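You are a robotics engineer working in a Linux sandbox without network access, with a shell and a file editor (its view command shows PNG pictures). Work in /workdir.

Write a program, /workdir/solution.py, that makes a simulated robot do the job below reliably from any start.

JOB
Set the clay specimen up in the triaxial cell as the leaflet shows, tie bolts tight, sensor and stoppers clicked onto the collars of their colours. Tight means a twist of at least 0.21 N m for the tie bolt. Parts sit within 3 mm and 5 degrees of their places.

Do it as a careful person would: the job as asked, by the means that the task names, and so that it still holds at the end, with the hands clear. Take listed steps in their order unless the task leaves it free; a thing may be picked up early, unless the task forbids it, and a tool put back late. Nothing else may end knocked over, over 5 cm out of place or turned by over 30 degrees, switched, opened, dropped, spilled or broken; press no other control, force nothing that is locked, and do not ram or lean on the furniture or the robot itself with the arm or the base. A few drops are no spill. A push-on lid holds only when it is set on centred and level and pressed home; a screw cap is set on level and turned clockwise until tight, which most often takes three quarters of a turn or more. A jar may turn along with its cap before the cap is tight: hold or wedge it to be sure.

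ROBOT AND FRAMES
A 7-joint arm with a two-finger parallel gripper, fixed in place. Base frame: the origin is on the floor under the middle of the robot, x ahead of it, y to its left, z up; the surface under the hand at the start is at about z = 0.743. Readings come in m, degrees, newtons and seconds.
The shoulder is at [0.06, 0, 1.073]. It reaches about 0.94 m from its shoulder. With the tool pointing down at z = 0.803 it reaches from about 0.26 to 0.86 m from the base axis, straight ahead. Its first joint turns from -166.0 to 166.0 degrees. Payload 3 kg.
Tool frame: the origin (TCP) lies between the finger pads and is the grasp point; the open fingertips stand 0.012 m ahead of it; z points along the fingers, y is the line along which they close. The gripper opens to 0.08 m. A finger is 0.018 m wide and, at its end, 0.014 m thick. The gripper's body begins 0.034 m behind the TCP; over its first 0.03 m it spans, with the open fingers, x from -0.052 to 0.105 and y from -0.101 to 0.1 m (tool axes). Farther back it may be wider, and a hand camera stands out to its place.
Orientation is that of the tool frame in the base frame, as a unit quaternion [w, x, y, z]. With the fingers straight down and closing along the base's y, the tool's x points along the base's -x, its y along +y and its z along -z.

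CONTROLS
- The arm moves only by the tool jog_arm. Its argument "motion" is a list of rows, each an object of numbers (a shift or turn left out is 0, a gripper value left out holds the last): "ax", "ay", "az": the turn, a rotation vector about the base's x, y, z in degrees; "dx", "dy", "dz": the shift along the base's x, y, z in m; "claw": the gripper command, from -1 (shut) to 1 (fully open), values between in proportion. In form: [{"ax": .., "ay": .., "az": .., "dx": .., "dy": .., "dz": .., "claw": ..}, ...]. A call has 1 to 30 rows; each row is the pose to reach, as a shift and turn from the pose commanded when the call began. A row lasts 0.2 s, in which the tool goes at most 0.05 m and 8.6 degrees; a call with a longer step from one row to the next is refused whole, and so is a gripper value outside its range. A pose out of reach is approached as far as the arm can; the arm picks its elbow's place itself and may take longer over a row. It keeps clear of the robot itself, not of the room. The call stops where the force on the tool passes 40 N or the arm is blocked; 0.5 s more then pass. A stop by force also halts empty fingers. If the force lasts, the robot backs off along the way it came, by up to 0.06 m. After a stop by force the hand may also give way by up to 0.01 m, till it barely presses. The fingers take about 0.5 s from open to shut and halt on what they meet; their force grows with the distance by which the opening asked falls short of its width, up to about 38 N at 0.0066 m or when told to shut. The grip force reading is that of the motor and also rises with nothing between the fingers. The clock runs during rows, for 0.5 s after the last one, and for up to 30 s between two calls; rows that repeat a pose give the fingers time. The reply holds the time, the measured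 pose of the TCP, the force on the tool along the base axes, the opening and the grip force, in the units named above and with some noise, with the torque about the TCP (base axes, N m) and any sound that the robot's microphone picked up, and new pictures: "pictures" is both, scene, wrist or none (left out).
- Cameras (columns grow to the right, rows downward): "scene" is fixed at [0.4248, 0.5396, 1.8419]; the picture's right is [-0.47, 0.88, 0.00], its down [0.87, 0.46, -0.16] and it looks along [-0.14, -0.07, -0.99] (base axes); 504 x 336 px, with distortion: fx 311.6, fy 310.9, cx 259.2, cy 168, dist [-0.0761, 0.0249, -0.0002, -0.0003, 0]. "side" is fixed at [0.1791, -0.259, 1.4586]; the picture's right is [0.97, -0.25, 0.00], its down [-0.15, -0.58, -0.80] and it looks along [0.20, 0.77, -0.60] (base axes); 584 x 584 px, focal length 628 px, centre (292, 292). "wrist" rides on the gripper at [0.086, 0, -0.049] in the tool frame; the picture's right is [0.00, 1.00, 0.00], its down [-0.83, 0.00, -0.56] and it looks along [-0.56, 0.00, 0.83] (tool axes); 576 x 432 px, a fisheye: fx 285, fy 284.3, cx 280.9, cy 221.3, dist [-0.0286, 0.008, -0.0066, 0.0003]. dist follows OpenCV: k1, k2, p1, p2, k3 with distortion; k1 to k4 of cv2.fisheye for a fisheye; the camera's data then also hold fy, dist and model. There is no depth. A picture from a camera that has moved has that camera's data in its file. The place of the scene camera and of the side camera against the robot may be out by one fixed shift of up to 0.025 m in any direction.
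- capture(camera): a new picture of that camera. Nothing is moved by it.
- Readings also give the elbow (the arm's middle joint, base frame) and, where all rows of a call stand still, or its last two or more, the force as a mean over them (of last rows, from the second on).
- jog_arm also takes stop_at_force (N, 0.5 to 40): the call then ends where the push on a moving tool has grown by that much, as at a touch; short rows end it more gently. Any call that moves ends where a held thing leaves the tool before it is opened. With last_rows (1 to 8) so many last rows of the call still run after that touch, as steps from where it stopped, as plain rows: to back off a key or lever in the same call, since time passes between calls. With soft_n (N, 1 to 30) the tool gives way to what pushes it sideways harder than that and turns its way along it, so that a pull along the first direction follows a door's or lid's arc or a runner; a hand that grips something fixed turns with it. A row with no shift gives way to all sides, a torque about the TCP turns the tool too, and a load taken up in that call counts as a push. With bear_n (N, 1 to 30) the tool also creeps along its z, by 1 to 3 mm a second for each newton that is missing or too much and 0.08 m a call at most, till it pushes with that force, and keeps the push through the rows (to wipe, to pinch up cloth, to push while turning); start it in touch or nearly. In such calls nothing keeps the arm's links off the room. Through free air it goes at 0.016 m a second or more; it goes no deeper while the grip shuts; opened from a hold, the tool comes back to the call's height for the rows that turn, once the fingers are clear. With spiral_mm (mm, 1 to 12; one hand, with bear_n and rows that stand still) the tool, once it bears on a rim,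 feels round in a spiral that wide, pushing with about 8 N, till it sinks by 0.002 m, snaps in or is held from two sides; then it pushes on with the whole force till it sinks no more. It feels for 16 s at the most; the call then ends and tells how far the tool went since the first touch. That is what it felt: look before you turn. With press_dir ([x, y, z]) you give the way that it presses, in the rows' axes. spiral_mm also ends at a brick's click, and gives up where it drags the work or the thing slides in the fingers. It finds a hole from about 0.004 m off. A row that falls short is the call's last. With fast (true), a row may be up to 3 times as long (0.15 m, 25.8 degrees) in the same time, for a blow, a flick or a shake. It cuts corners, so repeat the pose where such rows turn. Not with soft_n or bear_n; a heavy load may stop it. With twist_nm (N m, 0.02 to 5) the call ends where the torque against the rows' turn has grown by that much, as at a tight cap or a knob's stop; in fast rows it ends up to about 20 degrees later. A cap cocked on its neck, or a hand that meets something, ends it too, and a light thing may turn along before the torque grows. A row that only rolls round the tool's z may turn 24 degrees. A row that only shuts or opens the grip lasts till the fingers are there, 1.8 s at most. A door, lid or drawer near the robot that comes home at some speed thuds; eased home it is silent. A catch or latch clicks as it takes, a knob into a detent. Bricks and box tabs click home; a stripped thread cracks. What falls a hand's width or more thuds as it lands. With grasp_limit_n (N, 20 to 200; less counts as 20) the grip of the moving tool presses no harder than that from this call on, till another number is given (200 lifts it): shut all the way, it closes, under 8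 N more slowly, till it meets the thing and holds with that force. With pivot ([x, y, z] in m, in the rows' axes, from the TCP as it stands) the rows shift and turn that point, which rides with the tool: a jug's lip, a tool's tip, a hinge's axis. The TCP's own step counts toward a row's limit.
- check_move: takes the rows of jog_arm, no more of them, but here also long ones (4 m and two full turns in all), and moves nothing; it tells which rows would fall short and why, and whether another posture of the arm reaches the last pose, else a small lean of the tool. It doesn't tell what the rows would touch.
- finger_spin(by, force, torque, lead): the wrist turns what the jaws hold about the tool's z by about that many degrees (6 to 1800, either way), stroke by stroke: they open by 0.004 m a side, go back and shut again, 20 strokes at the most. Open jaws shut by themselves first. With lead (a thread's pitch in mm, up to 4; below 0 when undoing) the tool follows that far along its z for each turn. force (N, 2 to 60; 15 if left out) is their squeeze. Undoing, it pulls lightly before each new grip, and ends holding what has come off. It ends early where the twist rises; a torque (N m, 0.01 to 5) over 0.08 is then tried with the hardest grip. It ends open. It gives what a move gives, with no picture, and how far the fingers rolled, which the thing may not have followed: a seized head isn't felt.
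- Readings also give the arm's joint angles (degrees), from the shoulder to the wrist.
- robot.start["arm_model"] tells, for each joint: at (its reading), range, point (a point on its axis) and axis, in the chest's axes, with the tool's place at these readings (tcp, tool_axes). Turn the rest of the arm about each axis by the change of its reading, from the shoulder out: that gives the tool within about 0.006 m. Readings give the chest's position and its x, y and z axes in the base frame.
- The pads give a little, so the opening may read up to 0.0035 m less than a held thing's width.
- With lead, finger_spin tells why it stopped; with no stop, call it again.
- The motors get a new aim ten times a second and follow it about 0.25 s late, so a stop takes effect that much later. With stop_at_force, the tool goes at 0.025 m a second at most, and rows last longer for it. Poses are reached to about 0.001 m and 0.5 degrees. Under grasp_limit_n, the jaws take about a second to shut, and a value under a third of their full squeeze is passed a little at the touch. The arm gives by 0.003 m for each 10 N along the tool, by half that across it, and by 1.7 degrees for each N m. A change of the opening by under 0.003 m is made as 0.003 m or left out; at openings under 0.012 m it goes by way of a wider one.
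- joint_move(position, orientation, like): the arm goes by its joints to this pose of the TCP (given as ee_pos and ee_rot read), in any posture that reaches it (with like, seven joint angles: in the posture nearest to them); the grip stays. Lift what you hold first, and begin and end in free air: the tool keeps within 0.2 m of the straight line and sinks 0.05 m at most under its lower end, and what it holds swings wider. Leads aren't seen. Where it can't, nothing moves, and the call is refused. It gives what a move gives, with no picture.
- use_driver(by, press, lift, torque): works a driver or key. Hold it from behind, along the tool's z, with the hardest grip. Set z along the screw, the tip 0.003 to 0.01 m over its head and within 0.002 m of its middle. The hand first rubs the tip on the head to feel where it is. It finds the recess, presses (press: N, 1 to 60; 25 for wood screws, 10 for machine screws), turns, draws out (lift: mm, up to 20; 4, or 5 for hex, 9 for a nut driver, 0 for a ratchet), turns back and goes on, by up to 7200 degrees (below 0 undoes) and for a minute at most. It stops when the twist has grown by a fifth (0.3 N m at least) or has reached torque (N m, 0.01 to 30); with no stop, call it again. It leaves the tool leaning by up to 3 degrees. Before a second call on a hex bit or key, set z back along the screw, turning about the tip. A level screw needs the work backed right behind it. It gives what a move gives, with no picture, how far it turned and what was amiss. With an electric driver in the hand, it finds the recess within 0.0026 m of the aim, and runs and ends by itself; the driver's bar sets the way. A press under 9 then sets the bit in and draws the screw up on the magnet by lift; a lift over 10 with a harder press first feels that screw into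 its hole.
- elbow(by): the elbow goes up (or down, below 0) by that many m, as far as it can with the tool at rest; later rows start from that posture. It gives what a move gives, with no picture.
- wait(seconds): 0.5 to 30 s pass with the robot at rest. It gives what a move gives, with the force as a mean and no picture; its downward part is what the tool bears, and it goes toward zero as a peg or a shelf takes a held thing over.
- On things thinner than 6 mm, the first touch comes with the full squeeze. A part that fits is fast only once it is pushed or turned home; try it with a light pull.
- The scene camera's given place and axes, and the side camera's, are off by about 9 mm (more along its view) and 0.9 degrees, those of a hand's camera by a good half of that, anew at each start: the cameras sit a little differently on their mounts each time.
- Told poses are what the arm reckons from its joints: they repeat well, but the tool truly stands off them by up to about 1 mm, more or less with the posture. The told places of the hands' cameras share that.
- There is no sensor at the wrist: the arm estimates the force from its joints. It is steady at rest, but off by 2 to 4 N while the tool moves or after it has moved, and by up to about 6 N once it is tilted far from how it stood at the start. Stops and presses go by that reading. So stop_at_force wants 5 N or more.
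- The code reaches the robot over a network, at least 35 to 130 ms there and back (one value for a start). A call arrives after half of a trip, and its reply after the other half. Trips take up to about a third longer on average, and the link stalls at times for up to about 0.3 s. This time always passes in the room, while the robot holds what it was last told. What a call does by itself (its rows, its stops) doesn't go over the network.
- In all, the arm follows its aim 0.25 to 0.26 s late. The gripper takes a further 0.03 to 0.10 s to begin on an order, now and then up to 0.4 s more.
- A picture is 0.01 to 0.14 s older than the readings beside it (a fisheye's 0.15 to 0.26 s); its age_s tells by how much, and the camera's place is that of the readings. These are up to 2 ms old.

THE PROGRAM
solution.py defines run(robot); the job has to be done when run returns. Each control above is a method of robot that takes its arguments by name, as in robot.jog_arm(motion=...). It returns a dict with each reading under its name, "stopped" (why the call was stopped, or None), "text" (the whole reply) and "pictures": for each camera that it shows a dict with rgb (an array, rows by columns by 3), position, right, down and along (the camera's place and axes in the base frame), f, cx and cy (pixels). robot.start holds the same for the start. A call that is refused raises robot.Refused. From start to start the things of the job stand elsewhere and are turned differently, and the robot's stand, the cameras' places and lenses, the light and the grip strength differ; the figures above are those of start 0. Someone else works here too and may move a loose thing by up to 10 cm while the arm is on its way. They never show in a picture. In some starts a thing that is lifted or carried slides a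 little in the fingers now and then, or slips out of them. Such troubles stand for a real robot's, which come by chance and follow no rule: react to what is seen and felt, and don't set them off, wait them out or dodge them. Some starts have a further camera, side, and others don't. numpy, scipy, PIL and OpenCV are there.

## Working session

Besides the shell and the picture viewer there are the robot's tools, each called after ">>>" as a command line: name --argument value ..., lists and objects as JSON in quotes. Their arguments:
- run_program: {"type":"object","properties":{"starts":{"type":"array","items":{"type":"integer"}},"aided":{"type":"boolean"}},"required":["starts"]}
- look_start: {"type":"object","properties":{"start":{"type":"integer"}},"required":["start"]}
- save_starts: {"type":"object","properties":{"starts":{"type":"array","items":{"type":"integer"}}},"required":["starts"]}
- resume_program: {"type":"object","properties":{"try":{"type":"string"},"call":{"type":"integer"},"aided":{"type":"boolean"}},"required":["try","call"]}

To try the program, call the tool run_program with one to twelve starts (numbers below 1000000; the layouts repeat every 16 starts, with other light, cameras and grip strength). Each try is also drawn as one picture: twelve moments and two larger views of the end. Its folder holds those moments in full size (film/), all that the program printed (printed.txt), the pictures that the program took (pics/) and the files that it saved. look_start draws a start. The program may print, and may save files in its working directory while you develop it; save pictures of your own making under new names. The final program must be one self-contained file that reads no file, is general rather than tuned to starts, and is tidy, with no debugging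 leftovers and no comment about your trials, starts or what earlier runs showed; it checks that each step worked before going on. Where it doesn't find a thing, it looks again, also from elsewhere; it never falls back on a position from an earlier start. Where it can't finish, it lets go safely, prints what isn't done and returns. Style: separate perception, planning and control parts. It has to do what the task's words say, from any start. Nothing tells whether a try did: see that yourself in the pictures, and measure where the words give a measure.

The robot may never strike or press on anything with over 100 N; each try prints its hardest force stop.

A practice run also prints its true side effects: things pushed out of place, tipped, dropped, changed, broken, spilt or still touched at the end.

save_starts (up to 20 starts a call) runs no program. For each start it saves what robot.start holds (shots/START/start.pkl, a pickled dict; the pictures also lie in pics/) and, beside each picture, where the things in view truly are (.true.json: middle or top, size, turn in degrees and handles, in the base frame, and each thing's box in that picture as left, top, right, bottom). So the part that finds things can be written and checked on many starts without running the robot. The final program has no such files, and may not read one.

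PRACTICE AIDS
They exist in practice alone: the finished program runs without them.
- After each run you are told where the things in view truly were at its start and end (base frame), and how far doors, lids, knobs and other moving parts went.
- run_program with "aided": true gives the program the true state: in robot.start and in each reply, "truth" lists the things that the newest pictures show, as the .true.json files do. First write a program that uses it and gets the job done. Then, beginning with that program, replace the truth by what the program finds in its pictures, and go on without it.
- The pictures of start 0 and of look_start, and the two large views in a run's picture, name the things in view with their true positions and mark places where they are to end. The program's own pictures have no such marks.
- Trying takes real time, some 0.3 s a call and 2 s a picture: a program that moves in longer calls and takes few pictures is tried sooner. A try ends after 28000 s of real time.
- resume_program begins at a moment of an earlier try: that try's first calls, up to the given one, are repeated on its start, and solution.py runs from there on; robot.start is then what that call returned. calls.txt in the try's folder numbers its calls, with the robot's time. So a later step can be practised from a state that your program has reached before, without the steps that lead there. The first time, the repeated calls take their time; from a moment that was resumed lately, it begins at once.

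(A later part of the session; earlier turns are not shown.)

```bash
cd /workdir && cat src/f_scene.py
```

```text
ROUGH_BENCH = 0.743  # as the task gives it
REACH = 0.98
SPREAD = 0.7  # how far from the base the parts are looked for
PLAIN = 0.75  # a match score that leaves no doubt
LIKELY = 0.65  # the share of a sure match score that will do where a thing is expected
LOW_LIFT = 15 * MM


def rests(part, lying):
    """The poses in which a part can rest over a place."""
    if lying:
        body = next((solid for solid in part.shape.solids if solid.colour), part.shape.solids[-1])
        foot = part.shape.solids[0]
        lean = np.degrees(np.arctan2(body.radius - foot.radius, body.bottom)) if body.bottom > 0.05 else 0.0
        return [pose(body.radius * UP, turn(z=yaw) @ turn(y=90 - lean)) @ pose(-(body.bottom + body.top) / 2 * UP)
                for yaw in range(0, 180 if part.reversible else 360, 20 if part.length < 60 else 5)]
    return [pose(rotation=turn(z=yaw)) for yaw in (range(0, 120, 8) if part.shape is HEAD else [0])]


def held_point(part, T, by_ends=False):
    return apply(T, (part.length / 2 if by_ends else part.hold) * MM * UP)


def is_by_ends(grip):
    """Whether the fingers close along the part's axis. A grip is its pose in the tool's frame."""
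    return abs(grip[1, 2]) > 0.7


def span(part, grip):
    """The gap of the fingers when they hold the part."""
    return (part.length if is_by_ends(grip) else part.width) * MM


def squared_up(part, grip):
    """The grip after the flat pads have centred the part between them."""
    axis, point = grip[:3, 2], held_point(part, grip, is_by_ends(grip))
    grip = turned_about(grip, point, aligning(axis, axis * ((0, 1, 0) if is_by_ends(grip) else (1, 0, 1))))
    return shifted(grip, (0, np.sign(point[1]) * part.rim * MM - point[1], 0))


def find_grip(part, grip, views, down):
    """How a part sits in the fingers, from views in the tool's frame, in which `down` is given too.

    One camera hardly tells how far off the part is, so it is taken to slide downward unless it plainly went otherwise.
    """
    pads = pose(part.depth * MM * UP, aligning(UP, down * (1, 0, 1)))
    step = np.degrees(MM / part.shape.radius)
    swings = steps_about_zero(0 if part.shape is BALL or is_by_ends(grip) else min(25 * step, 40), step)
    spacing = MM + part.shape.radius / 100

    def evidence(T, shifts, seen_in):
        found, shown = map(sum, zip(*(edge_support(part.shape, T, shifts, view, (), spacing) for view in seen_in)))
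        return found - 0.2 * shown, shown

    def fitted(T, sideways, swing):
        slack = (max(sideways / 3, 0.06), 0.3, 3, 2 if part.rim else 0.5, swing, 2)
        T = fit(part.shape, T, views, slack, (6, 4, 3, 2, 1.5, 1, 1), axes=pads)
        return T, *evidence(T, np.zeros((1, 3)), views)

    grip, merit, shown = fitted(grip, 0, 0.03)
    for sideways, seen_in, lead in ((0, views, 0.15), (9, views[-1:], 0.25)):
        shifts = MM * grid(steps_about_zero(sideways, 1), [0], np.arange(-5, 16)) @ pads[:3, :3].T
        swung = [turned_about(grip, pads[:3, 3], turn(y=angle)) for angle in swings]
        table = np.array([evidence(T, shifts, seen_in)[0] for T in swung])
        row, column = np.unravel_index(table.argmax(), table.shape)
        other, other_merit, _ = fitted(shifted(swung[row], shifts[column]), sideways, 2)
        note("grip", part.name, None, float(merit[0]), float(other_merit[0]), shown, ((other[:3, 3] - grip[:3, 3]) / MM).round(1), angle_between(other[:3, 2], grip[:3, 2]))
        if other_merit > merit + lead * shown:
            grip, merit = other, other_merit
    return grip


class Scene:
    """What the pictures tell about the things on the bench."""

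    def __init__(self, tool, wrist_picture):
        self.kinds = cell_parts()
        self.parts = [part for kind in self.kinds.values() for part in kind]
        self.base, self.holder = Thing("cell base", BASE), Thing("parts holder", HOLDER)
        self.leaflet = Thing("leaflet", LEAFLET)
        self.things = [self.base, self.leaflet, self.holder] + self.parts
        self.held = self.grip = None  # the part in the fingers, and its pose in the tool's frame
        self.glances = []  # the latest views of the held part in the tool's frame, each after the tool's pose
        self.bench = ROUGH_BENCH
        self.spots = []  # where parts have stood, so that the bench surely goes on there
        self.told_mounts = [inverse(tool) @ View(wrist_picture).told]
        self.correction = np.eye(4)

    # ---- what is known

    @property
    def lost(self):
        """The things whose place is not known, the plainest first."""
        lost = [thing for thing in self.things if thing.pose is None and thing is not self.held]
        return sorted(lost, key=lambda thing: (thing in self.parts, thing.shape is not HEAD, -thing.sure))

    @property
    def floor(self):
        """The height under which the hand must not go: it stays over whatever is lost."""
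        return self.bench + max([thing.shape.points[:, 2].max() for thing in self.lost], default=0.0)

    @property
    def told_mount(self):
        mounts = np.array(self.told_mounts)
        return pose(mounts[:, :3, 3].mean(0), Rotation.from_matrix(mounts[:, :3, :3]).mean().as_matrix())

    @property
    def mount(self):
        return self.told_mount @ self.correction

    def known(self, without=None):
        return [(thing.shape, thing.pose) for thing in self.things if thing.pose is not None and thing is not without]

    def seats(self, part):
        return [self.base.pose @ pose(MM * np.array(part.seat), turn(z=angle)) for angle in part.turns]

    def nests(self, part):
        """The empty places for a part in the holder."""
        nests = [self.holder.pose @ pose(MM * np.array(place)) for place in HOLDER_PLACES.get(part.shape, ())]
        return [nest for nest in nests if all(distance(nest, T) > 10 * MM for _, T in self.known())]

    @contextlib.contextmanager
    def supposing(self, poses):
        """Lets things stand elsewhere while a plan is weighed."""
        real = {thing: thing.pose for thing in poses}
        try:
            for thing in poses:
                thing.pose = poses[thing]
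            yield
        finally:
            for thing in poses:
                thing.pose = real[thing]

    def before(self, part):
        return self.parts[:self.parts.index(part)]

    def at_turn_of(self, part):
        """Supposes that all the parts before this one sit on their seats."""
        return self.supposing({other: self.seats(other)[0] for other in self.before(part)})

    def lift(self, part, carrier):
        """How far a part has to go straight up to come free."""
        if carrier is self.base:
            return part.rise * MM
        return 0.048 if carrier is self.holder and part.shape is BOLT else LOW_LIFT

    def gaps(self, points):
        return np.min([shape.gap_to(apply(inverse(T), points)) for shape, T in self.known()], axis=0)

    def move(self, thing, T):
        """Gives a thing a new pose, and takes along what it carries."""
        old = thing.last_seen if thing.pose is None else thing.pose
        for part in self.parts:
            if part.carrier is thing:
                part.pose = T @ inverse(old) @ part.pose
        thing.pose = T

    def lose(self, thing):
        thing.last_seen, thing.pose, thing.carrier = thing.pose, None, None
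        if thing in self.parts:
            thing.seated = False

    def take(self, part, view):
        """Notes that the fingers have shut on a part, which may have shifted it on its support."""
        grip = squared_up(part, inverse(view.tool) @ part.pose)
        foot = pose(grip[:3, 3], aligning(UP, -view.tool[2, :3] * (1, 0, 1)))
        shift, lean = (0.06, 2) if part.shape is BOLT and part.carrier else (3, 0.03)
        self.held, self.glances = part, []
        self.lose(part)
        self.grip = fit(part.shape, grip, [view.carried_to(np.eye(4), self.known())],
                        (shift, 0.3, 0.06, 0.03, lean, 2), (4, 3, 2, 1.5, 1, 1), axes=foot)
        note("in hand", part.name, view.tool @ self.grip, -1.0, view.tool @ grip)

    def release(self, T, carrier=None):
        self.held.pose, self.held.carrier = T, carrier
        self.held = self.grip = None

    def view(self, picture, tool, gap):
        view = View(picture)
        self.told_mounts.append(inverse(tool) @ view.told)
        view.pose = view.told @ self.correction
        view.tool = view.told @ inverse(self.told_mount)
        view.cover = [(Shape(*fingers(gap), *PALM), view.tool)]
        return view

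    # ---- searching

    def calibrate(self, views):
        """Finds the base, the bench's height and how the camera sits; tells whether they fit."""
        base = self.base.pose
        if base is None:
            _, base = max((find_base(view, self.bench) for view in views[:2]), key=lambda result: result[0])
        correction, base = calibrate(views, base, self.correction, self.told_mount, self.base.pose is None)
        note("cal", "cell base", base, match_score(BASE, base, views))
        if match_score(BASE, base, views) < self.base.sure or abs(base[2, 3] - ROUGH_BENCH) > 0.03:
            return False
        for thing in self.things:
            if thing.pose is not None:
                thing.pose = raised(thing.pose, base[2, 3] - self.bench)
        self.correction, self.base.pose, self.bench = correction, base, base[2, 3]
        return True

    def places(self, centre, radius):
        """Free places round a centre, on the bench or on the boards that lie on it."""
        places = np.r_[centre[:2], self.bench] + square_of_shifts(radius, 4 * MM)
        local = apply(inverse(self.base.pose), places)
        places = places[(np.linalg.norm(places[:, :2] - centre[:2], axis=1) < radius)
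                        & (np.linalg.norm(places[:, :2], axis=1) < REACH) & (np.abs(local[:, 1]) < 0.36)]
        places[self.gaps(places + 6 * MM * UP) < 0, 2] += 10.5 * MM
        return places[self.gaps(places + 6 * MM * UP) > 3 * MM]

    def search(self, thing, views, radius):
        """Looks for a lost thing within the radius of where it was last seen."""
        if thing in self.parts:
            found = [(*self.measure_near(thing, T, views), carrier) for T, carrier in self.haunts(thing)
                     if flat_distance(T, thing.last_seen) < radius]
            found = [(1.25 * score, T, carrier) for score, T, carrier in found]  # few places, few chance matches
            if not any(score > PLAIN for score, _, _ in found):
                found.append((*self.likeliest(thing, views, self.places(thing.last_seen[:3, 3], radius)), None))
        else:
            found = [(*find_moved(thing.shape, thing.last_seen, views), None)]
        score, T, carrier = max(found, key=lambda result: result[0])
        note("search", thing.name, T, score, carrier and carrier.name, [round(f[0], 2) for f in found])
        if score > thing.sure:
            self.move(thing, T)
            thing.carrier = carrier
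            self.spots.append(T[:2, 3])

    def haunts(self, part):
        """The places off the bench into which a part may have fallen, as (pose, carrier)."""
        haunts = [(nest, self.holder) for nest in self.nests(part)]
        if part.seat and all(other.seated for other in self.before(part)):
            haunts.append((raised(self.seats(part)[0], max(part.lip - 5, 0) * MM), self.base))
        return haunts

    def likeliest(self, part, views, places):
        """The best match for a part that stands or lies at one of the places, as (score, pose)."""
        found = [(0.0, None)]
        mostly_lies = part in self.kinds["plugs"]
        for lying in (mostly_lies, not mostly_lies)[:1 + part.rolls]:
            if found[0][0] < 1.25 * part.sure:
                found += candidates(part.shape, rests(part, lying), places, views, self.known())
                found.sort(key=lambda result: -result[0])
        note("likeliest", part.name, found[0][1], found[0][0], *found[1:2][0] if found[1:] else ())
        return found[0]

    def find_furnishings(self, views):
        """Finds the leaflet, and the holder with the parts in it."""
        if self.leaflet.pose is None:
            score, T = find_leaflet(views, self.base.pose)
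            self.leaflet.pose = T if score > self.leaflet.sure else None
        if self.holder.pose is None and self.holder.last_seen is None:
            places = self.places(self.base.pose[:3, 3], SPREAD)
            score, T = find_holder(places[places[:, 2] < self.bench + MM], views, self.known())
            if score > self.holder.sure:
                self.holder.pose = T
                self.read_holder(views)

    def read_holder(self, views):
        parts = [part for part in self.parts if part.shape in HOLDER_PLACES]
        for part in parts:
            part.pose, part.carrier = self.nests(part)[0], self.holder
        for part in parts:
            near = best_views(views, part.pose[:3, 3], 4) or views
            if part.shape is not BALL and not self.confirm(part, near, near):
                self.lose(part)

    def guess(self, views):
        """Notes for each lost part where on the whole bench a closer look is most worth while."""
        parts = self.lost
        for part in parts:
            score, T = self.likeliest(part, views, self.places(self.base.pose[:3, 3], SPREAD))
            part.pose = T if score > LIKELY * part.sure else None
        for part in parts:
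            self.lose(part)

    def read_collars(self, views):
        """Gives each stopper and the sensor the collar of its colour as its seat."""
        ring = np.array([9.5 * direction(angle) for angle in range(0, 360, 30)])

        def likeness(part, collar):
            points = apply(self.base.pose, MM * (ring + (*collar, 30.3)))
            return sum(sample(view.colours[part.shape.solids[1].colour], view.project(points)).mean()
                       for view in best_views(views, points[0], 4))

        plugs = self.kinds["plugs"]
        for part, collar in zip(plugs, max(itertools.permutations(COLLARS),
                                           key=lambda order: sum(map(likeness, plugs, order)))):
            part.seat = (*collar, 31.5)

    # ---- close looks

    def missing(self, view):
        """The things that the view would show plainly at their places, but does not."""
        gone = []
        for thing in [self.base] if self.held else self.things:
            if thing.pose is None or thing.carrier is self.base or thing.shape is BALL:
                continue
            others = self.known(thing)
            near = view.pixel_size(thing.pose[:3, 3]) < 1.6 * MM
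            if near and share_shown(thing.shape, thing.pose, view, others) > 0.6:
                score, _ = best_match(thing.shape, [thing.pose], square_of_shifts(3 * MM, 0.75 * MM), [view], others)
                note("watch", thing.name, None, score)
                if score < 0.4 * thing.sure:
                    gone.append(thing)
        return gone

    def confirm(self, part, views, proofs, reach=6 * MM):
        """Measures a part anew near where it is taken to be, and tells whether the proofs show it there."""
        others = self.known(part)
        _, T = best_match(part.shape, [part.pose], square_of_shifts(reach, MM), views, others)
        upright = (20, 20, 1 if part.shape is BALL else 0.1, FIXED, FIXED, 10)
        T = fit(part.shape, T, views, LEANING if part.shape is BOLT and part.carrier else upright, hidden_by=others)
        score = match_score(part.shape, T, proofs, others)
        note("confirm", part.name, T, score)
        if score > LIKELY * part.sure:
            part.pose = T
        return score > LIKELY * part.sure

    def measure_near(self, part, near, views):
        """The best match for a part that is a few millimetres off a pose in any way, as (score, pose)."""
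        others, side = self.known(part), steps_about_zero(6 * MM, 1.5 * MM)
        if part.shape is BALL:  # it rests in the dimple and hides it, or it has rolled off
            shifts = square_of_shifts(1.5 * MM, 0.5 * MM)
            score = match_scores(BALL, near, shifts, views, others).max()
            return score * (score > match_scores(DIMPLE, near, shifts, views).max()), near
        _, T = best_match(part.shape, [near], grid(side, side, side[3:]), views, others)
        T = fit(part.shape, T, views, ANY_WAY, hidden_by=others, axes=pose(held_point(part, near)))
        sunk = T[2, 3] < near[2, 3] - 3 * MM  # then it is the support that matches
        return 0.0 if sunk else match_score(part.shape, T, views, others), T

    def follow_base(self, views, least_shift=0.0):
        """Measures the base anew, in case it has been nudged."""
        others = self.known(self.base)
        T = fit(BASE, self.base.pose, views, reaches=(5, 3, 2, 1.5, 1, 1), hidden_by=others)
        note("base", "cell base", T, match_score(BASE, T, views, others), self.base.pose)
        if match_score(BASE, T, views, others) > self.base.sure and distance(T, self.base.pose) > least_shift:
            self.move(self.base, T)

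    def check_seat(self, part, views):
        """Measures a part that was left on its seat, and notes whether it sits there."""
        score, T = self.measure_near(part, part.pose, views)
        shift, twist = held_point(part, T) - held_point(part, part.pose), turn_vector(T[:3, :3] @ part.pose[:3, :3].T)
        note("seat", part.name, T, score, (shift / MM).round(1), np.linalg.norm(twist))
        aside = 2.3 * MM if part in self.kinds["stack"] else 4 * MM  # the seats of the others centre them
        part.seated = bool(np.hypot(*shift[:2]) < aside and abs(shift[2]) < 2.3 * MM and np.linalg.norm(twist) < 3.5)
        if score < LIKELY * part.sure:
            self.lose(part)
        elif not part.seated:
            part.pose = T

    def gauge_bolt(self, bolt, view):
        """How far a tie bolt has gone into its thread."""
        others, seat = self.known(bolt), self.seats(bolt)[0]
        _, T = best_match(BOLT, [seat], grid([0.0], [0.0], np.arange(-10, 6, 0.5) * MM), [view], others)
        T = fit(BOLT, T, [view], (0.1, 0.1, 5, FIXED, FIXED, FIXED), hidden_by=others)
        note("gauge", bolt.name, T, match_score(BOLT, T, [view], others), seat)
        bolt.pose = at_height(seat, T[2, 3])
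        return seat[2, 3] - T[2, 3]

    def measure_grip(self, view):
        """Measures how the held part sits in the fingers, by this view and the last ones from near by."""
        self.glances = [glance for glance in self.glances[-2:] if distance(glance[0], view.tool) < 0.06]
        self.glances.append((view.tool, view.carried_to(np.eye(4), self.known())))
        before = self.grip
        self.grip = find_grip(self.held, self.grip, [glance[1] for glance in self.glances], -view.tool[2, :3])
        note("in hand", self.held.name, view.tool @ self.grip, match_score(self.held.shape, self.grip, [self.glances[-1][1]]), view.tool @ before)
        view.cover.append((self.held.shape, view.tool @ self.grip))
```

```bash
cd /workdir && cat src/g_plan.py
```

```text
# ======================================================================================
# Planning
# ======================================================================================

FREE = 25 * MM  # the clearance at which the hand counts as in free air
TIGHT = 14 * MM
AMPLE = 40 * MM
PLAY = 12 * MM  # how much wider than a part the fingers are on their way to and from it
MOST_LEAN = 60.0  # of the hand
JOINT_MARGIN = 6.0
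MAST = (-0.17, 0.18)  # the pole on the robot's own stand
LEAST_BEND = 30.0  # of the elbow: the arm is at full stretch just under this


class Kinematics:
    """The arm's joints, from the robot's own description. Postures come in rows of seven."""

    def __init__(self, start):
        model = start["arm_model"]
        chest = pose(start["chest position"], np.array(start["chest axes"]).T)
        self.zero = np.array(model["at"], float)
        self.low, self.high = np.array(model["range"], float).T
        self.low[3] = max(self.low[3], LEAST_BEND)
        self.middle = (self.low + self.high) / 2
        self.points = apply(chest, model["point"])
        self.axes = unit(np.array(model["axis"]) @ chest[:3, :3].T)
        self.crosses = np.cross(np.eye(3), self.axes[:, None])
        tool_axes = Rotation.from_matrix(np.array(model["tool_axes"]).T).as_matrix()
        self.tool = chest @ pose(model["tcp"], tool_axes)
        self.shoulder = self.points[0]

    def forward(self, postures):
        """The tool's rotation and place, and a point on each joint's axis with that axis."""
        R, p = np.tile(np.eye(3), (len(postures), 1, 1)), 0.0
        points, axes = np.empty((2, len(postures), 7, 3))
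        for i, K in enumerate(self.crosses):
            points[:, i], axes[:, i] = R @ self.points[i] + p, R @ self.axes[i]
            change = np.radians(postures[:, i] - self.zero[i])[:, None, None]
            R = R @ (np.eye(3) + np.sin(change) * K + (1 - np.cos(change)) * (K @ K))
            p = points[:, i] - R @ self.points[i]
        return R @ self.tool[:3, :3], R @ self.tool[:3, 3] + p, points, axes

    def tool_pose(self, joints):
        R, p, _, _ = self.forward(joints[None])
        return pose(p[0], R[0])

    def links(self, joints):
        """The middles and radii of balls that cover the wrist and the forearm."""
        _, _, (points,), (axes,) = self.forward(joints[None])
        shares = grid([0, 0.15, 0.3, 0.45, 0.6, 0.8, 1], [-1, 0, 1])
        sideways = 0.072 * shares[:, 1:] * (1 - shares[:, :1]) * axes[5]
        return points[5] + shares[:, :1] * (points[3] - points[5]) + sideways, 0.062 + 0.05 * shares[:, 0]

    def bearing(self, point):
        return heading(np.asarray(point)[:2] - self.shoulder[:2])

    def margin(self, postures):
        return np.minimum(postures - self.low, self.high - postures).min(-1)

    def mast_gap(self, postures):
        points = self.forward(postures)[2]
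        elbow = np.stack([points[:, 2], points[:, 3], (points[:, 3] + points[:, 4]) / 2], axis=1)
        return np.linalg.norm(elbow[..., :2] - MAST, axis=2).min(1)

    def solve(self, goal, seeds):
        """The postures near the seeds that reach the goal, clear of the joints' ends and the mast."""
        postures = np.array(seeds, float)
        for _ in range(25):
            R, p, points, axes = self.forward(postures)
            twist = 0.5 * np.cross(R, goal[:3, :3], axis=-2).sum(-1)
            error = np.c_[goal[:3, 3] - p, 0.3 * twist]
            there = np.linalg.norm(error, axis=1) < 3e-4
            if there.all():
                break
            J = np.concatenate([np.cross(axes, p[:, None] - points), 0.3 * axes], axis=2)
            step = np.degrees(J @ np.linalg.solve(J.swapaxes(1, 2) @ J + 1e-4 * np.eye(6), error[..., None]))[..., 0]
            step *= 25.0 / np.maximum(np.abs(step).max(1, keepdims=True), 25.0)
            postures = self.middle + wrap(postures + step - self.middle)
        return postures[there & (self.mast_gap(postures) > 0.17) & (self.margin(postures) > JOINT_MARGIN)]

    def follow(self, goal, joints):
        """The posture that the arm comes to on a short way from these joints, or None."""
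        return next(iter(self.solve(goal, [joints])), None)

    def strain(self, joints):
        return abs(joints[2]) / 40 + abs(joints[4]) / 120 + max(0.0, 25 - self.margin(joints)) / 10

    def postures(self, goal):
        """The postures that reach the goal, the easiest first."""
        bearing = self.bearing(apply(goal, (0, 0, -0.2)))
        roll = bearing - heading(goal[:3, 1]) + 90
        seeds = [(bearing - 0.6 * swing, 35, swing, 100, twist, 45, roll - twist)
                 for swing in (0, 35, -35) for twist in (0, 70, -70, 135, -135)]
        return sorted((joints for joints in self.solve(goal, seeds) if abs(joints[2]) < 75), key=self.strain)


@functools.cache
def finger_skin(gap):
    return Shape(*fingers(gap)).skin(5 * MM)


class Room:
    """The things to keep clear of, for one gap of the fingers and perhaps a load in them."""

    BODY = Shape(*PALM, *WRIST).skin(12 * MM)

    def __init__(self, arm, floor, things, gap, load=None):
        self.arm, self.floor = arm, floor
        self.things = [(shape, inverse(T), apply(T, shape.middle)) for shape, T in things]
        self.tips = finger_skin(round(gap, 3))
        self.load = self.tips if load is None else load

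    def gap(self, points, radii=0.0):
        radii = np.broadcast_to(radii, len(points))
        least = min(AMPLE, (points[:, 2] - radii).min() - self.floor)
        for shape, back, middle in self.things:
            near = np.linalg.norm(points - middle, axis=1) - radii < shape.radius + max(least, 0)
            if near.any():
                least = min(least, (shape.gap_to(apply(back, points[near])) - radii[near]).min())
        return float(least)

    def finger_clearance(self, tool):
        return self.gap(apply(tool, self.tips))

    def body_clearance(self, tool, joints=None):
        body = self.gap(apply(tool, self.BODY))
        return body if joints is None else min(body, self.gap(*self.arm.links(joints)))

    def clearances(self, tool, joints):
        return np.array([self.body_clearance(tool, joints), self.finger_clearance(tool),
                         self.gap(apply(tool, self.load))])


@dataclass
class Stance:
    """A pose of the tool with the posture for it."""

    tool: np.ndarray
    joints: np.ndarray
    cost: float = 0.0  # how awkward it is


@dataclass
class Grasp:
    """How the hand is held to take a part: across it, at one side of its rim, or by its ends."""

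    yaw: float
    pitch: float = 0.0
    side: int = 0
    by_ends: bool = False


class Planner:
    """Chooses grasps, viewpoints and the ways between them. It moves nothing."""

    def __init__(self, start, scene):
        self.arm, self.scene = Kinematics(start), scene
        self.variety = 0  # grows with each setback, so that a step is not tried the same way again
        self.dice = np.random.default_rng(0)

    def whim(self):
        return self.variety * self.dice.random()

    def room(self, gap, without=None, grip=None):
        """The room round the hand; with a grip, the part left out is the load."""
        load = None if grip is None else apply(grip, without.shape.points)
        return Room(self.arm, self.scene.floor, self.scene.known(without), gap, load)

    def inward(self, tool):
        return -direction(self.arm.bearing(tool[:3, 3]))

    # ---- ways

    def way_out(self, stance, room):
        """The stance in free air at the end of a straight way from this one, or None."""
        first = room.clearances(stance.tool, stance.joints)
        if first.min() >= FREE:
            return stance
        back, inward = -stance.tool[:3, 2], self.inward(stance.tool)
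        ways = [UP, back, UP + 0.5 * inward, UP + 2 * inward] + [UP + 0.6 * direction(a) for a in range(0, 360, 45)]
        for way in unit(np.array(ways)):
            joints = stance.joints
            for length in np.arange(0.01, 0.3, 0.01):
                tool = shifted(stance.tool, length * way)
                joints = self.arm.follow(tool, joints)
                if joints is None:
                    break
                gaps = room.clearances(tool, joints)
                if (gaps < np.minimum(first, 5 * MM) - 0.7 * MM).any():
                    break
                if gaps.min() >= FREE:
                    return Stance(tool, joints)
        return None

    def stopovers(self, stance):
        """The stance's posture, and postures over it: straight up, drawn in, or raised by the shoulder."""
        stops = [stance.joints]
        for height in self.scene.bench + np.arange(0.12, 0.55, 0.08):
            if height > stance.tool[2, 3]:
                tools = [shifted(at_height(stance.tool, height), pull * self.inward(stance.tool))
                         for pull in (0.0, 0.06, 0.12, 0.2)]
                stops += [joints for tool in tools for joints in self.arm.solve(tool, [stance.joints])][:2]
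        return stops + [stance.joints - by * np.array([0, 1, 0, 0.2, 0, 0, 0]) for by in (12, 24, 36)]

    def swing_clearance(self, start, end, room):
        """The least clearance on a swing; its first and last steps may be a little tighter."""
        postures = np.linspace(start, end, int(np.abs(end - start).max() / 2) + 3)
        off_mast = self.arm.mast_gap(postures)
        if off_mast.min() < min(off_mast[0], 0.17) - 0.03 or self.arm.margin(end) < 0:
            return 0.0
        least = AMPLE
        for step in sorted(range(len(postures)), key=lambda step: step % 8):
            gap = room.clearances(self.arm.tool_pose(postures[step]), postures[step]).min()
            least = min(least, gap / (0.7 if min(step, len(postures) - 1 - step) < 4 else 1))
            if least < TIGHT:
                break
        return least

    def route(self, start, end, room):
        """The postures to swing through between two stances in free air."""
        def length(way):
            tools = [self.arm.tool_pose(joints) for joints in way]
            return sum(distance(A, B) + angle_between(A[:3, 2], B[:3, 2]) / 100 for A, B in zip(tools, tools[1:]))

        @functools.cache
        def clearance(a, b):
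            return self.swing_clearance(np.array(a), np.array(b), room)

        ways = sorted(([start.joints, up, down, end.joints]
                       for up, down in itertools.product(self.stopovers(start), self.stopovers(end))), key=length)
        for wanted, way in itertools.product((FREE, TIGHT), ways):
            legs = [(a, b) for a, b in zip(way, way[1:]) if a is not b]
            if all(clearance(tuple(a), tuple(b)) >= wanted for a, b in legs[-1:] + legs[:-1]):
                return [joints for a, b in legs for joints in self.pieces(a, b)]
        raise Failure("there is no clear way for the hand")

    @staticmethod
    def pieces(start, end):
        return np.linspace(start, end, int(np.abs(end - start)[:6].max() / 40) + 2)[1:]

    # ---- viewpoints

    def viewpoint(self, point, yaw, pitch, away, room, hidden_by=()):
        """A stance in free air from which the camera sees the point, as near the wish as can be."""
        changes = itertools.product(range(-180, 180, 15), (0, 10, 20, 30, -10), (0, 0.04, 0.08, 0.15), (0, 12, 24))
        scales = np.array([30, 10, 0.05, 12])
        changes = sorted(changes, key=lambda change: (np.abs(change) / scales).sum() + self.whim())
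        for more_yaw, more_pitch, farther, aside in changes[:900]:
            R = hand_rotation(yaw + more_yaw, pitch + more_pitch)
            sight = R @ self.scene.mount[:3, :3] @ turn(x=aside)[:, 2]
            eye = point - (away + farther) * sight
            tool = pose(eye - R @ self.scene.mount[:3, 3], R)
            if room.clearances(tool, None).min() < FREE or is_hidden(point[None], eye, hidden_by)[0]:
                continue
            for joints in self.arm.postures(tool)[:1]:
                if self.arm.strain(joints) < 2.5 and room.body_clearance(tool, joints) >= FREE:
                    return Stance(tool, joints)
        return None

    # ---- grasps

    def cramp(self, tool, room, rise):
        """A cost for how tight the hand's place is, there and on its way up; infinite if it hits."""
        tools = [raised(tool, height) for height in np.linspace(0, rise, int(rise / 0.04) + 2)]
        tips = min(room.finger_clearance(T) for T in tools)
        body = min(room.body_clearance(T) for T in tools) if tips > 0.5 * MM else 0
        return np.inf if body < 1.5 * MM else 20 * MM / body + 1.5 * MM / tips

    def stance(self, tool, empty, loaded, rise):
        """A stance at the tool pose that the hand can reach and leave both empty and loaded."""
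        for joints in self.arm.postures(tool)[:4]:
            above = self.arm.follow(raised(tool, rise), joints)
            if (above is not None and empty.gap(*self.arm.links(joints)) > 8 * MM
                    and self.way_out(Stance(tool, joints), empty)
                    and self.way_out(Stance(raised(tool, rise), above), loaded)):
                return Stance(tool, joints)
        return None

    def best_stances(self, options, part, rise):
        """Of (cost, tool, part's pose), the stances that work, cheapest first, each with its number.

        With no rise, the part is not carried.
        """
        queue = [(option[0] + self.whim(), number, 0) for number, option in enumerate(options)]
        heapq.heapify(queue)
        others = self.scene.known(part)
        room = functools.partial(Room, self.arm, self.scene.floor)
        while queue:
            cost, number, stage = heapq.heappop(queue)
            _, tool, T = options[number]
            grip = inverse(tool) @ T
            if stage == 0:
                upright = angle_between(tool[:3, 2], -UP) < MOST_LEAN
                cost += self.cramp(tool, room(others, span(part, grip) + PLAY), rise) if upright else np.inf
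            elif stage == 1:
                cost += min(map(self.arm.strain, self.arm.postures(tool)), default=np.inf)
            else:
                empty = room(others + [(part.shape, T)], span(part, grip) + PLAY)
                loaded = room(others, span(part, grip), apply(grip, part.shape.points)) if rise else empty
                stance = empty.clearances(tool, None).min() > 0.5 * MM and self.stance(tool, empty, loaded, rise)
                if stance:
                    yield Stance(tool, stance.joints, cost), number
                continue
            if np.isfinite(cost):
                heapq.heappush(queue, (cost, number, stage + 1))

    def grasp_pose(self, part, grasp):
        """The tool's pose for a grasp; the hand is set square to the axis of a lying part."""
        T = part.pose
        R = hand_rotation(grasp.yaw + is_lying(T) * wrap(heading(T[:3, 2]) - grasp.yaw, 90), grasp.pitch)
        point = held_point(part, T, grasp.by_ends)
        return self.off_bench(pose(point + MM * (grasp.side * part.rim * R[:, 1] - part.depth * R[:, 2]), R))

    def off_bench(self, tool):
        """The tool's pose, raised if need be till the fingertips clear the bench."""
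        return raised(tool, max(0.0, self.scene.bench + 1.5 * MM - apply(tool, finger_skin(0))[:, 2].min()))

    def takings(self, part, grasps, lift):
        """Stances for taking the part, the best first, each with its grasp."""
        bearing = self.arm.bearing(part.pose[:3, 3])
        options = [(abs(grasp.pitch - grasps[0].pitch) / 10 + abs(wrap(grasp.yaw - bearing)) / 360 + grasp.by_ends,
                    self.grasp_pose(part, grasp), part.pose) for grasp in grasps]
        return ((stance, grasps[number]) for stance, number in self.best_stances(options, part, lift))

    def settings(self, part, grip, places, rise):
        """Stances for setting the held part at the places, the best first, each with its place."""
        options = [(0.0, tool, tool @ grip) for tool in (self.off_bench(place @ inverse(grip)) for place in places)]
        return ((stance, places[number]) for stance, number in self.best_stances(options, part, rise))

    def seating(self, part, grip):
        return next(self.settings(part, grip, self.scene.seats(part), part.rise * MM), None)

    def taking_for_seat(self, part):
        """A stance and a grasp with which the part can also be set on its seat, or None."""
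        tried = set()
        for stance, grasp in self.takings(part, raising_grasps(part), self.scene.lift(part, part.carrier)):
            likeness = grasp.pitch, grasp.side, grasp.yaw % (360 / len(part.turns))
            if likeness not in tried and self.seating(part, inverse(stance.tool) @ part.pose):
                return stance, grasp
            tried.add(likeness)
        return None

    def taking(self, part):
        """A stance and a grasp that suit the part's seat, or else for putting it down elsewhere; or None."""
        return self.taking_for_seat(part) or self.taking_aside(part)

    def taking_aside(self, part):
        return next(self.takings(part, plain_grasps(part), self.scene.lift(part, part.carrier)), None)

    def screwing(self, bolt):
        """A stance for turning a tie bolt. The hand leans a little only where it does not reach otherwise."""
        for pitch in (0, 2, 4, 6, 9):
            for stance, _ in self.takings(bolt, [Grasp(yaw, pitch) for yaw in range(0, 360, 15)], 0.0):
                return stance
        raise Failure(f"the hand has no room at the {bolt.name}")

    # ---- making room

    def will_be_hemmed_in(self, part):
        """Whether the growing cell will leave the hand no room at the part."""
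        with self.scene.at_turn_of(part):
            return flat_distance(part.pose, self.scene.base.pose) < 0.2 and not self.taking(part)

    def hems_in(self, other, part):
        with self.scene.supposing({other: raised(other.pose, -1.0)}):
            return bool(self.taking(part))

    def next_pick(self, part):
        """What to take at a part's turn, as (part, stance, grasp): itself, or one that has to make room."""
        plan = self.taking(part)
        loose = [other for other in self.scene.parts if other.carrier is None and other is not part]
        for other in sorted(loose, key=lambda other: distance(other.pose, part.pose)):
            if self.will_be_hemmed_in(other) if plan else self.hems_in(other, part):
                aside = self.taking_aside(other)
                if aside:
                    return other, *aside
        if plan is None:
            raise Failure(f"the hand has no room at the {part.name}")
        return part, *plan

    def free_spots(self, part):
        """Spots between those where parts have stood, the roomiest and handiest first."""
        scene = self.scene
        corners = np.array(scene.spots)
        spots = np.unique(np.round((corners[:, None] + 2 * corners).reshape(-1, 2) / 0.06), axis=0) * 0.02
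        spots = np.c_[spots, np.full(len(spots), scene.bench)]
        off_cell = np.linalg.norm(spots - scene.base.pose[:3, 3], axis=1) - 0.12
        room = np.minimum(scene.gaps(spots + 8 * MM * UP), off_cell)
        costs = (0.4 / np.maximum(room - part.shape.radius / 2, MM)
                 + np.abs(np.linalg.norm((spots - self.arm.shoulder)[:, :2], axis=1) - 0.55) / 0.1
                 + np.linalg.norm(spots - part.last_seen[:3, 3], axis=1) / 0.3)
        chosen = []
        for spot in spots[np.argsort(costs + [self.whim() for _ in costs])]:
            if all(np.linalg.norm(spot - other) > 0.05 for other in chosen):
                chosen.append(spot)
        return chosen[:8]

    def cost_of_place(self, part, place):
        """How awkward a part will be to take from there; infinite if it hems in one that comes before it."""
        scene = self.scene
        with scene.supposing({part: place}):
            with scene.at_turn_of(part):
                plan = self.taking_for_seat(part)
            sooner = [other for other in scene.before(part)
                      if not other.seated and flat_distance(other.pose, place) < 0.45]
            return plan[0].cost if plan and (part.length < 60 or all(map(self.taking, sooner))) else np.inf

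    def nesting(self, part, grip):
        """A stance and a place in the holder for the held part, or None."""
        places = [nest @ pose(rotation=turn(z=yaw)) for nest in self.scene.nests(part) for yaw in part.turns]
        return next(self.settings(part, grip, places, self.scene.lift(part, self.scene.holder)), None)

    def parking(self, part, grip):
        """A stance and a free place on the bench for the held part, or None."""
        lying = is_lying(part.last_seen)
        turned = rests(part, True) if lying else [pose(rotation=turn(z=yaw)) for yaw in range(0, 360, 30)]
        plans = []
        for spot in self.free_spots(part):
            settings = self.settings(part, grip, [shifted(rest, spot) for rest in turned], LOW_LIFT)
            plans += [(stance.cost + self.cost_of_place(part, place), stance, place)
                      for stance, place in itertools.islice(settings, 12 if lying else 1)]
            if any(np.isfinite(plan[0]) for plan in plans):
                break
        return min(plans, key=lambda plan: plan[0])[1:] if plans else None


def plain_grasps(part):
    """The grasps from above, the upright ones first."""
    pitches, sides = (0, 10, -10, 20, -20, 30, -30, 40), (1, -1) if part.rim else (0,)
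    if not is_lying(part.pose):
        return [Grasp(*choice) for choice in itertools.product(range(0, 360, 15), pitches, sides)]
    return [Grasp(heading(part.pose[:3, 2]) + angle, pitch, side, angle % 180 > 0)
            for angle, pitch, side in itertools.product(range(0, 360, 90 if part.length < 60 else 180), pitches, sides)]


def raising_grasps(part):
    """The grasps for standing the part up: a lying one is taken aslant, and the hand then leans the other way."""
    if not is_lying(part.pose):
        return plain_grasps(part)
    sides = (1, -1) if part.rim else (0,)
    return [Grasp(heading(part.pose[:3, 2]), pitch, side) for pitch in (-52, -48) for side in sides]


def sidesteps(tool):
    """The shifts at which to try a part that lands on an edge. Most lie along the camera's line of sight."""
    steps = (1.7, 0), (3.4, 0), (1.7, 60), (1.7, 120), (5.1, 0), (3, 30), (3, 90), (3, 150)
    return [np.zeros(3)] + [far * MM * direction(heading(tool[:3, 1]) + angle + side)
                            for far, angle in steps for side in (90, -90)]
```

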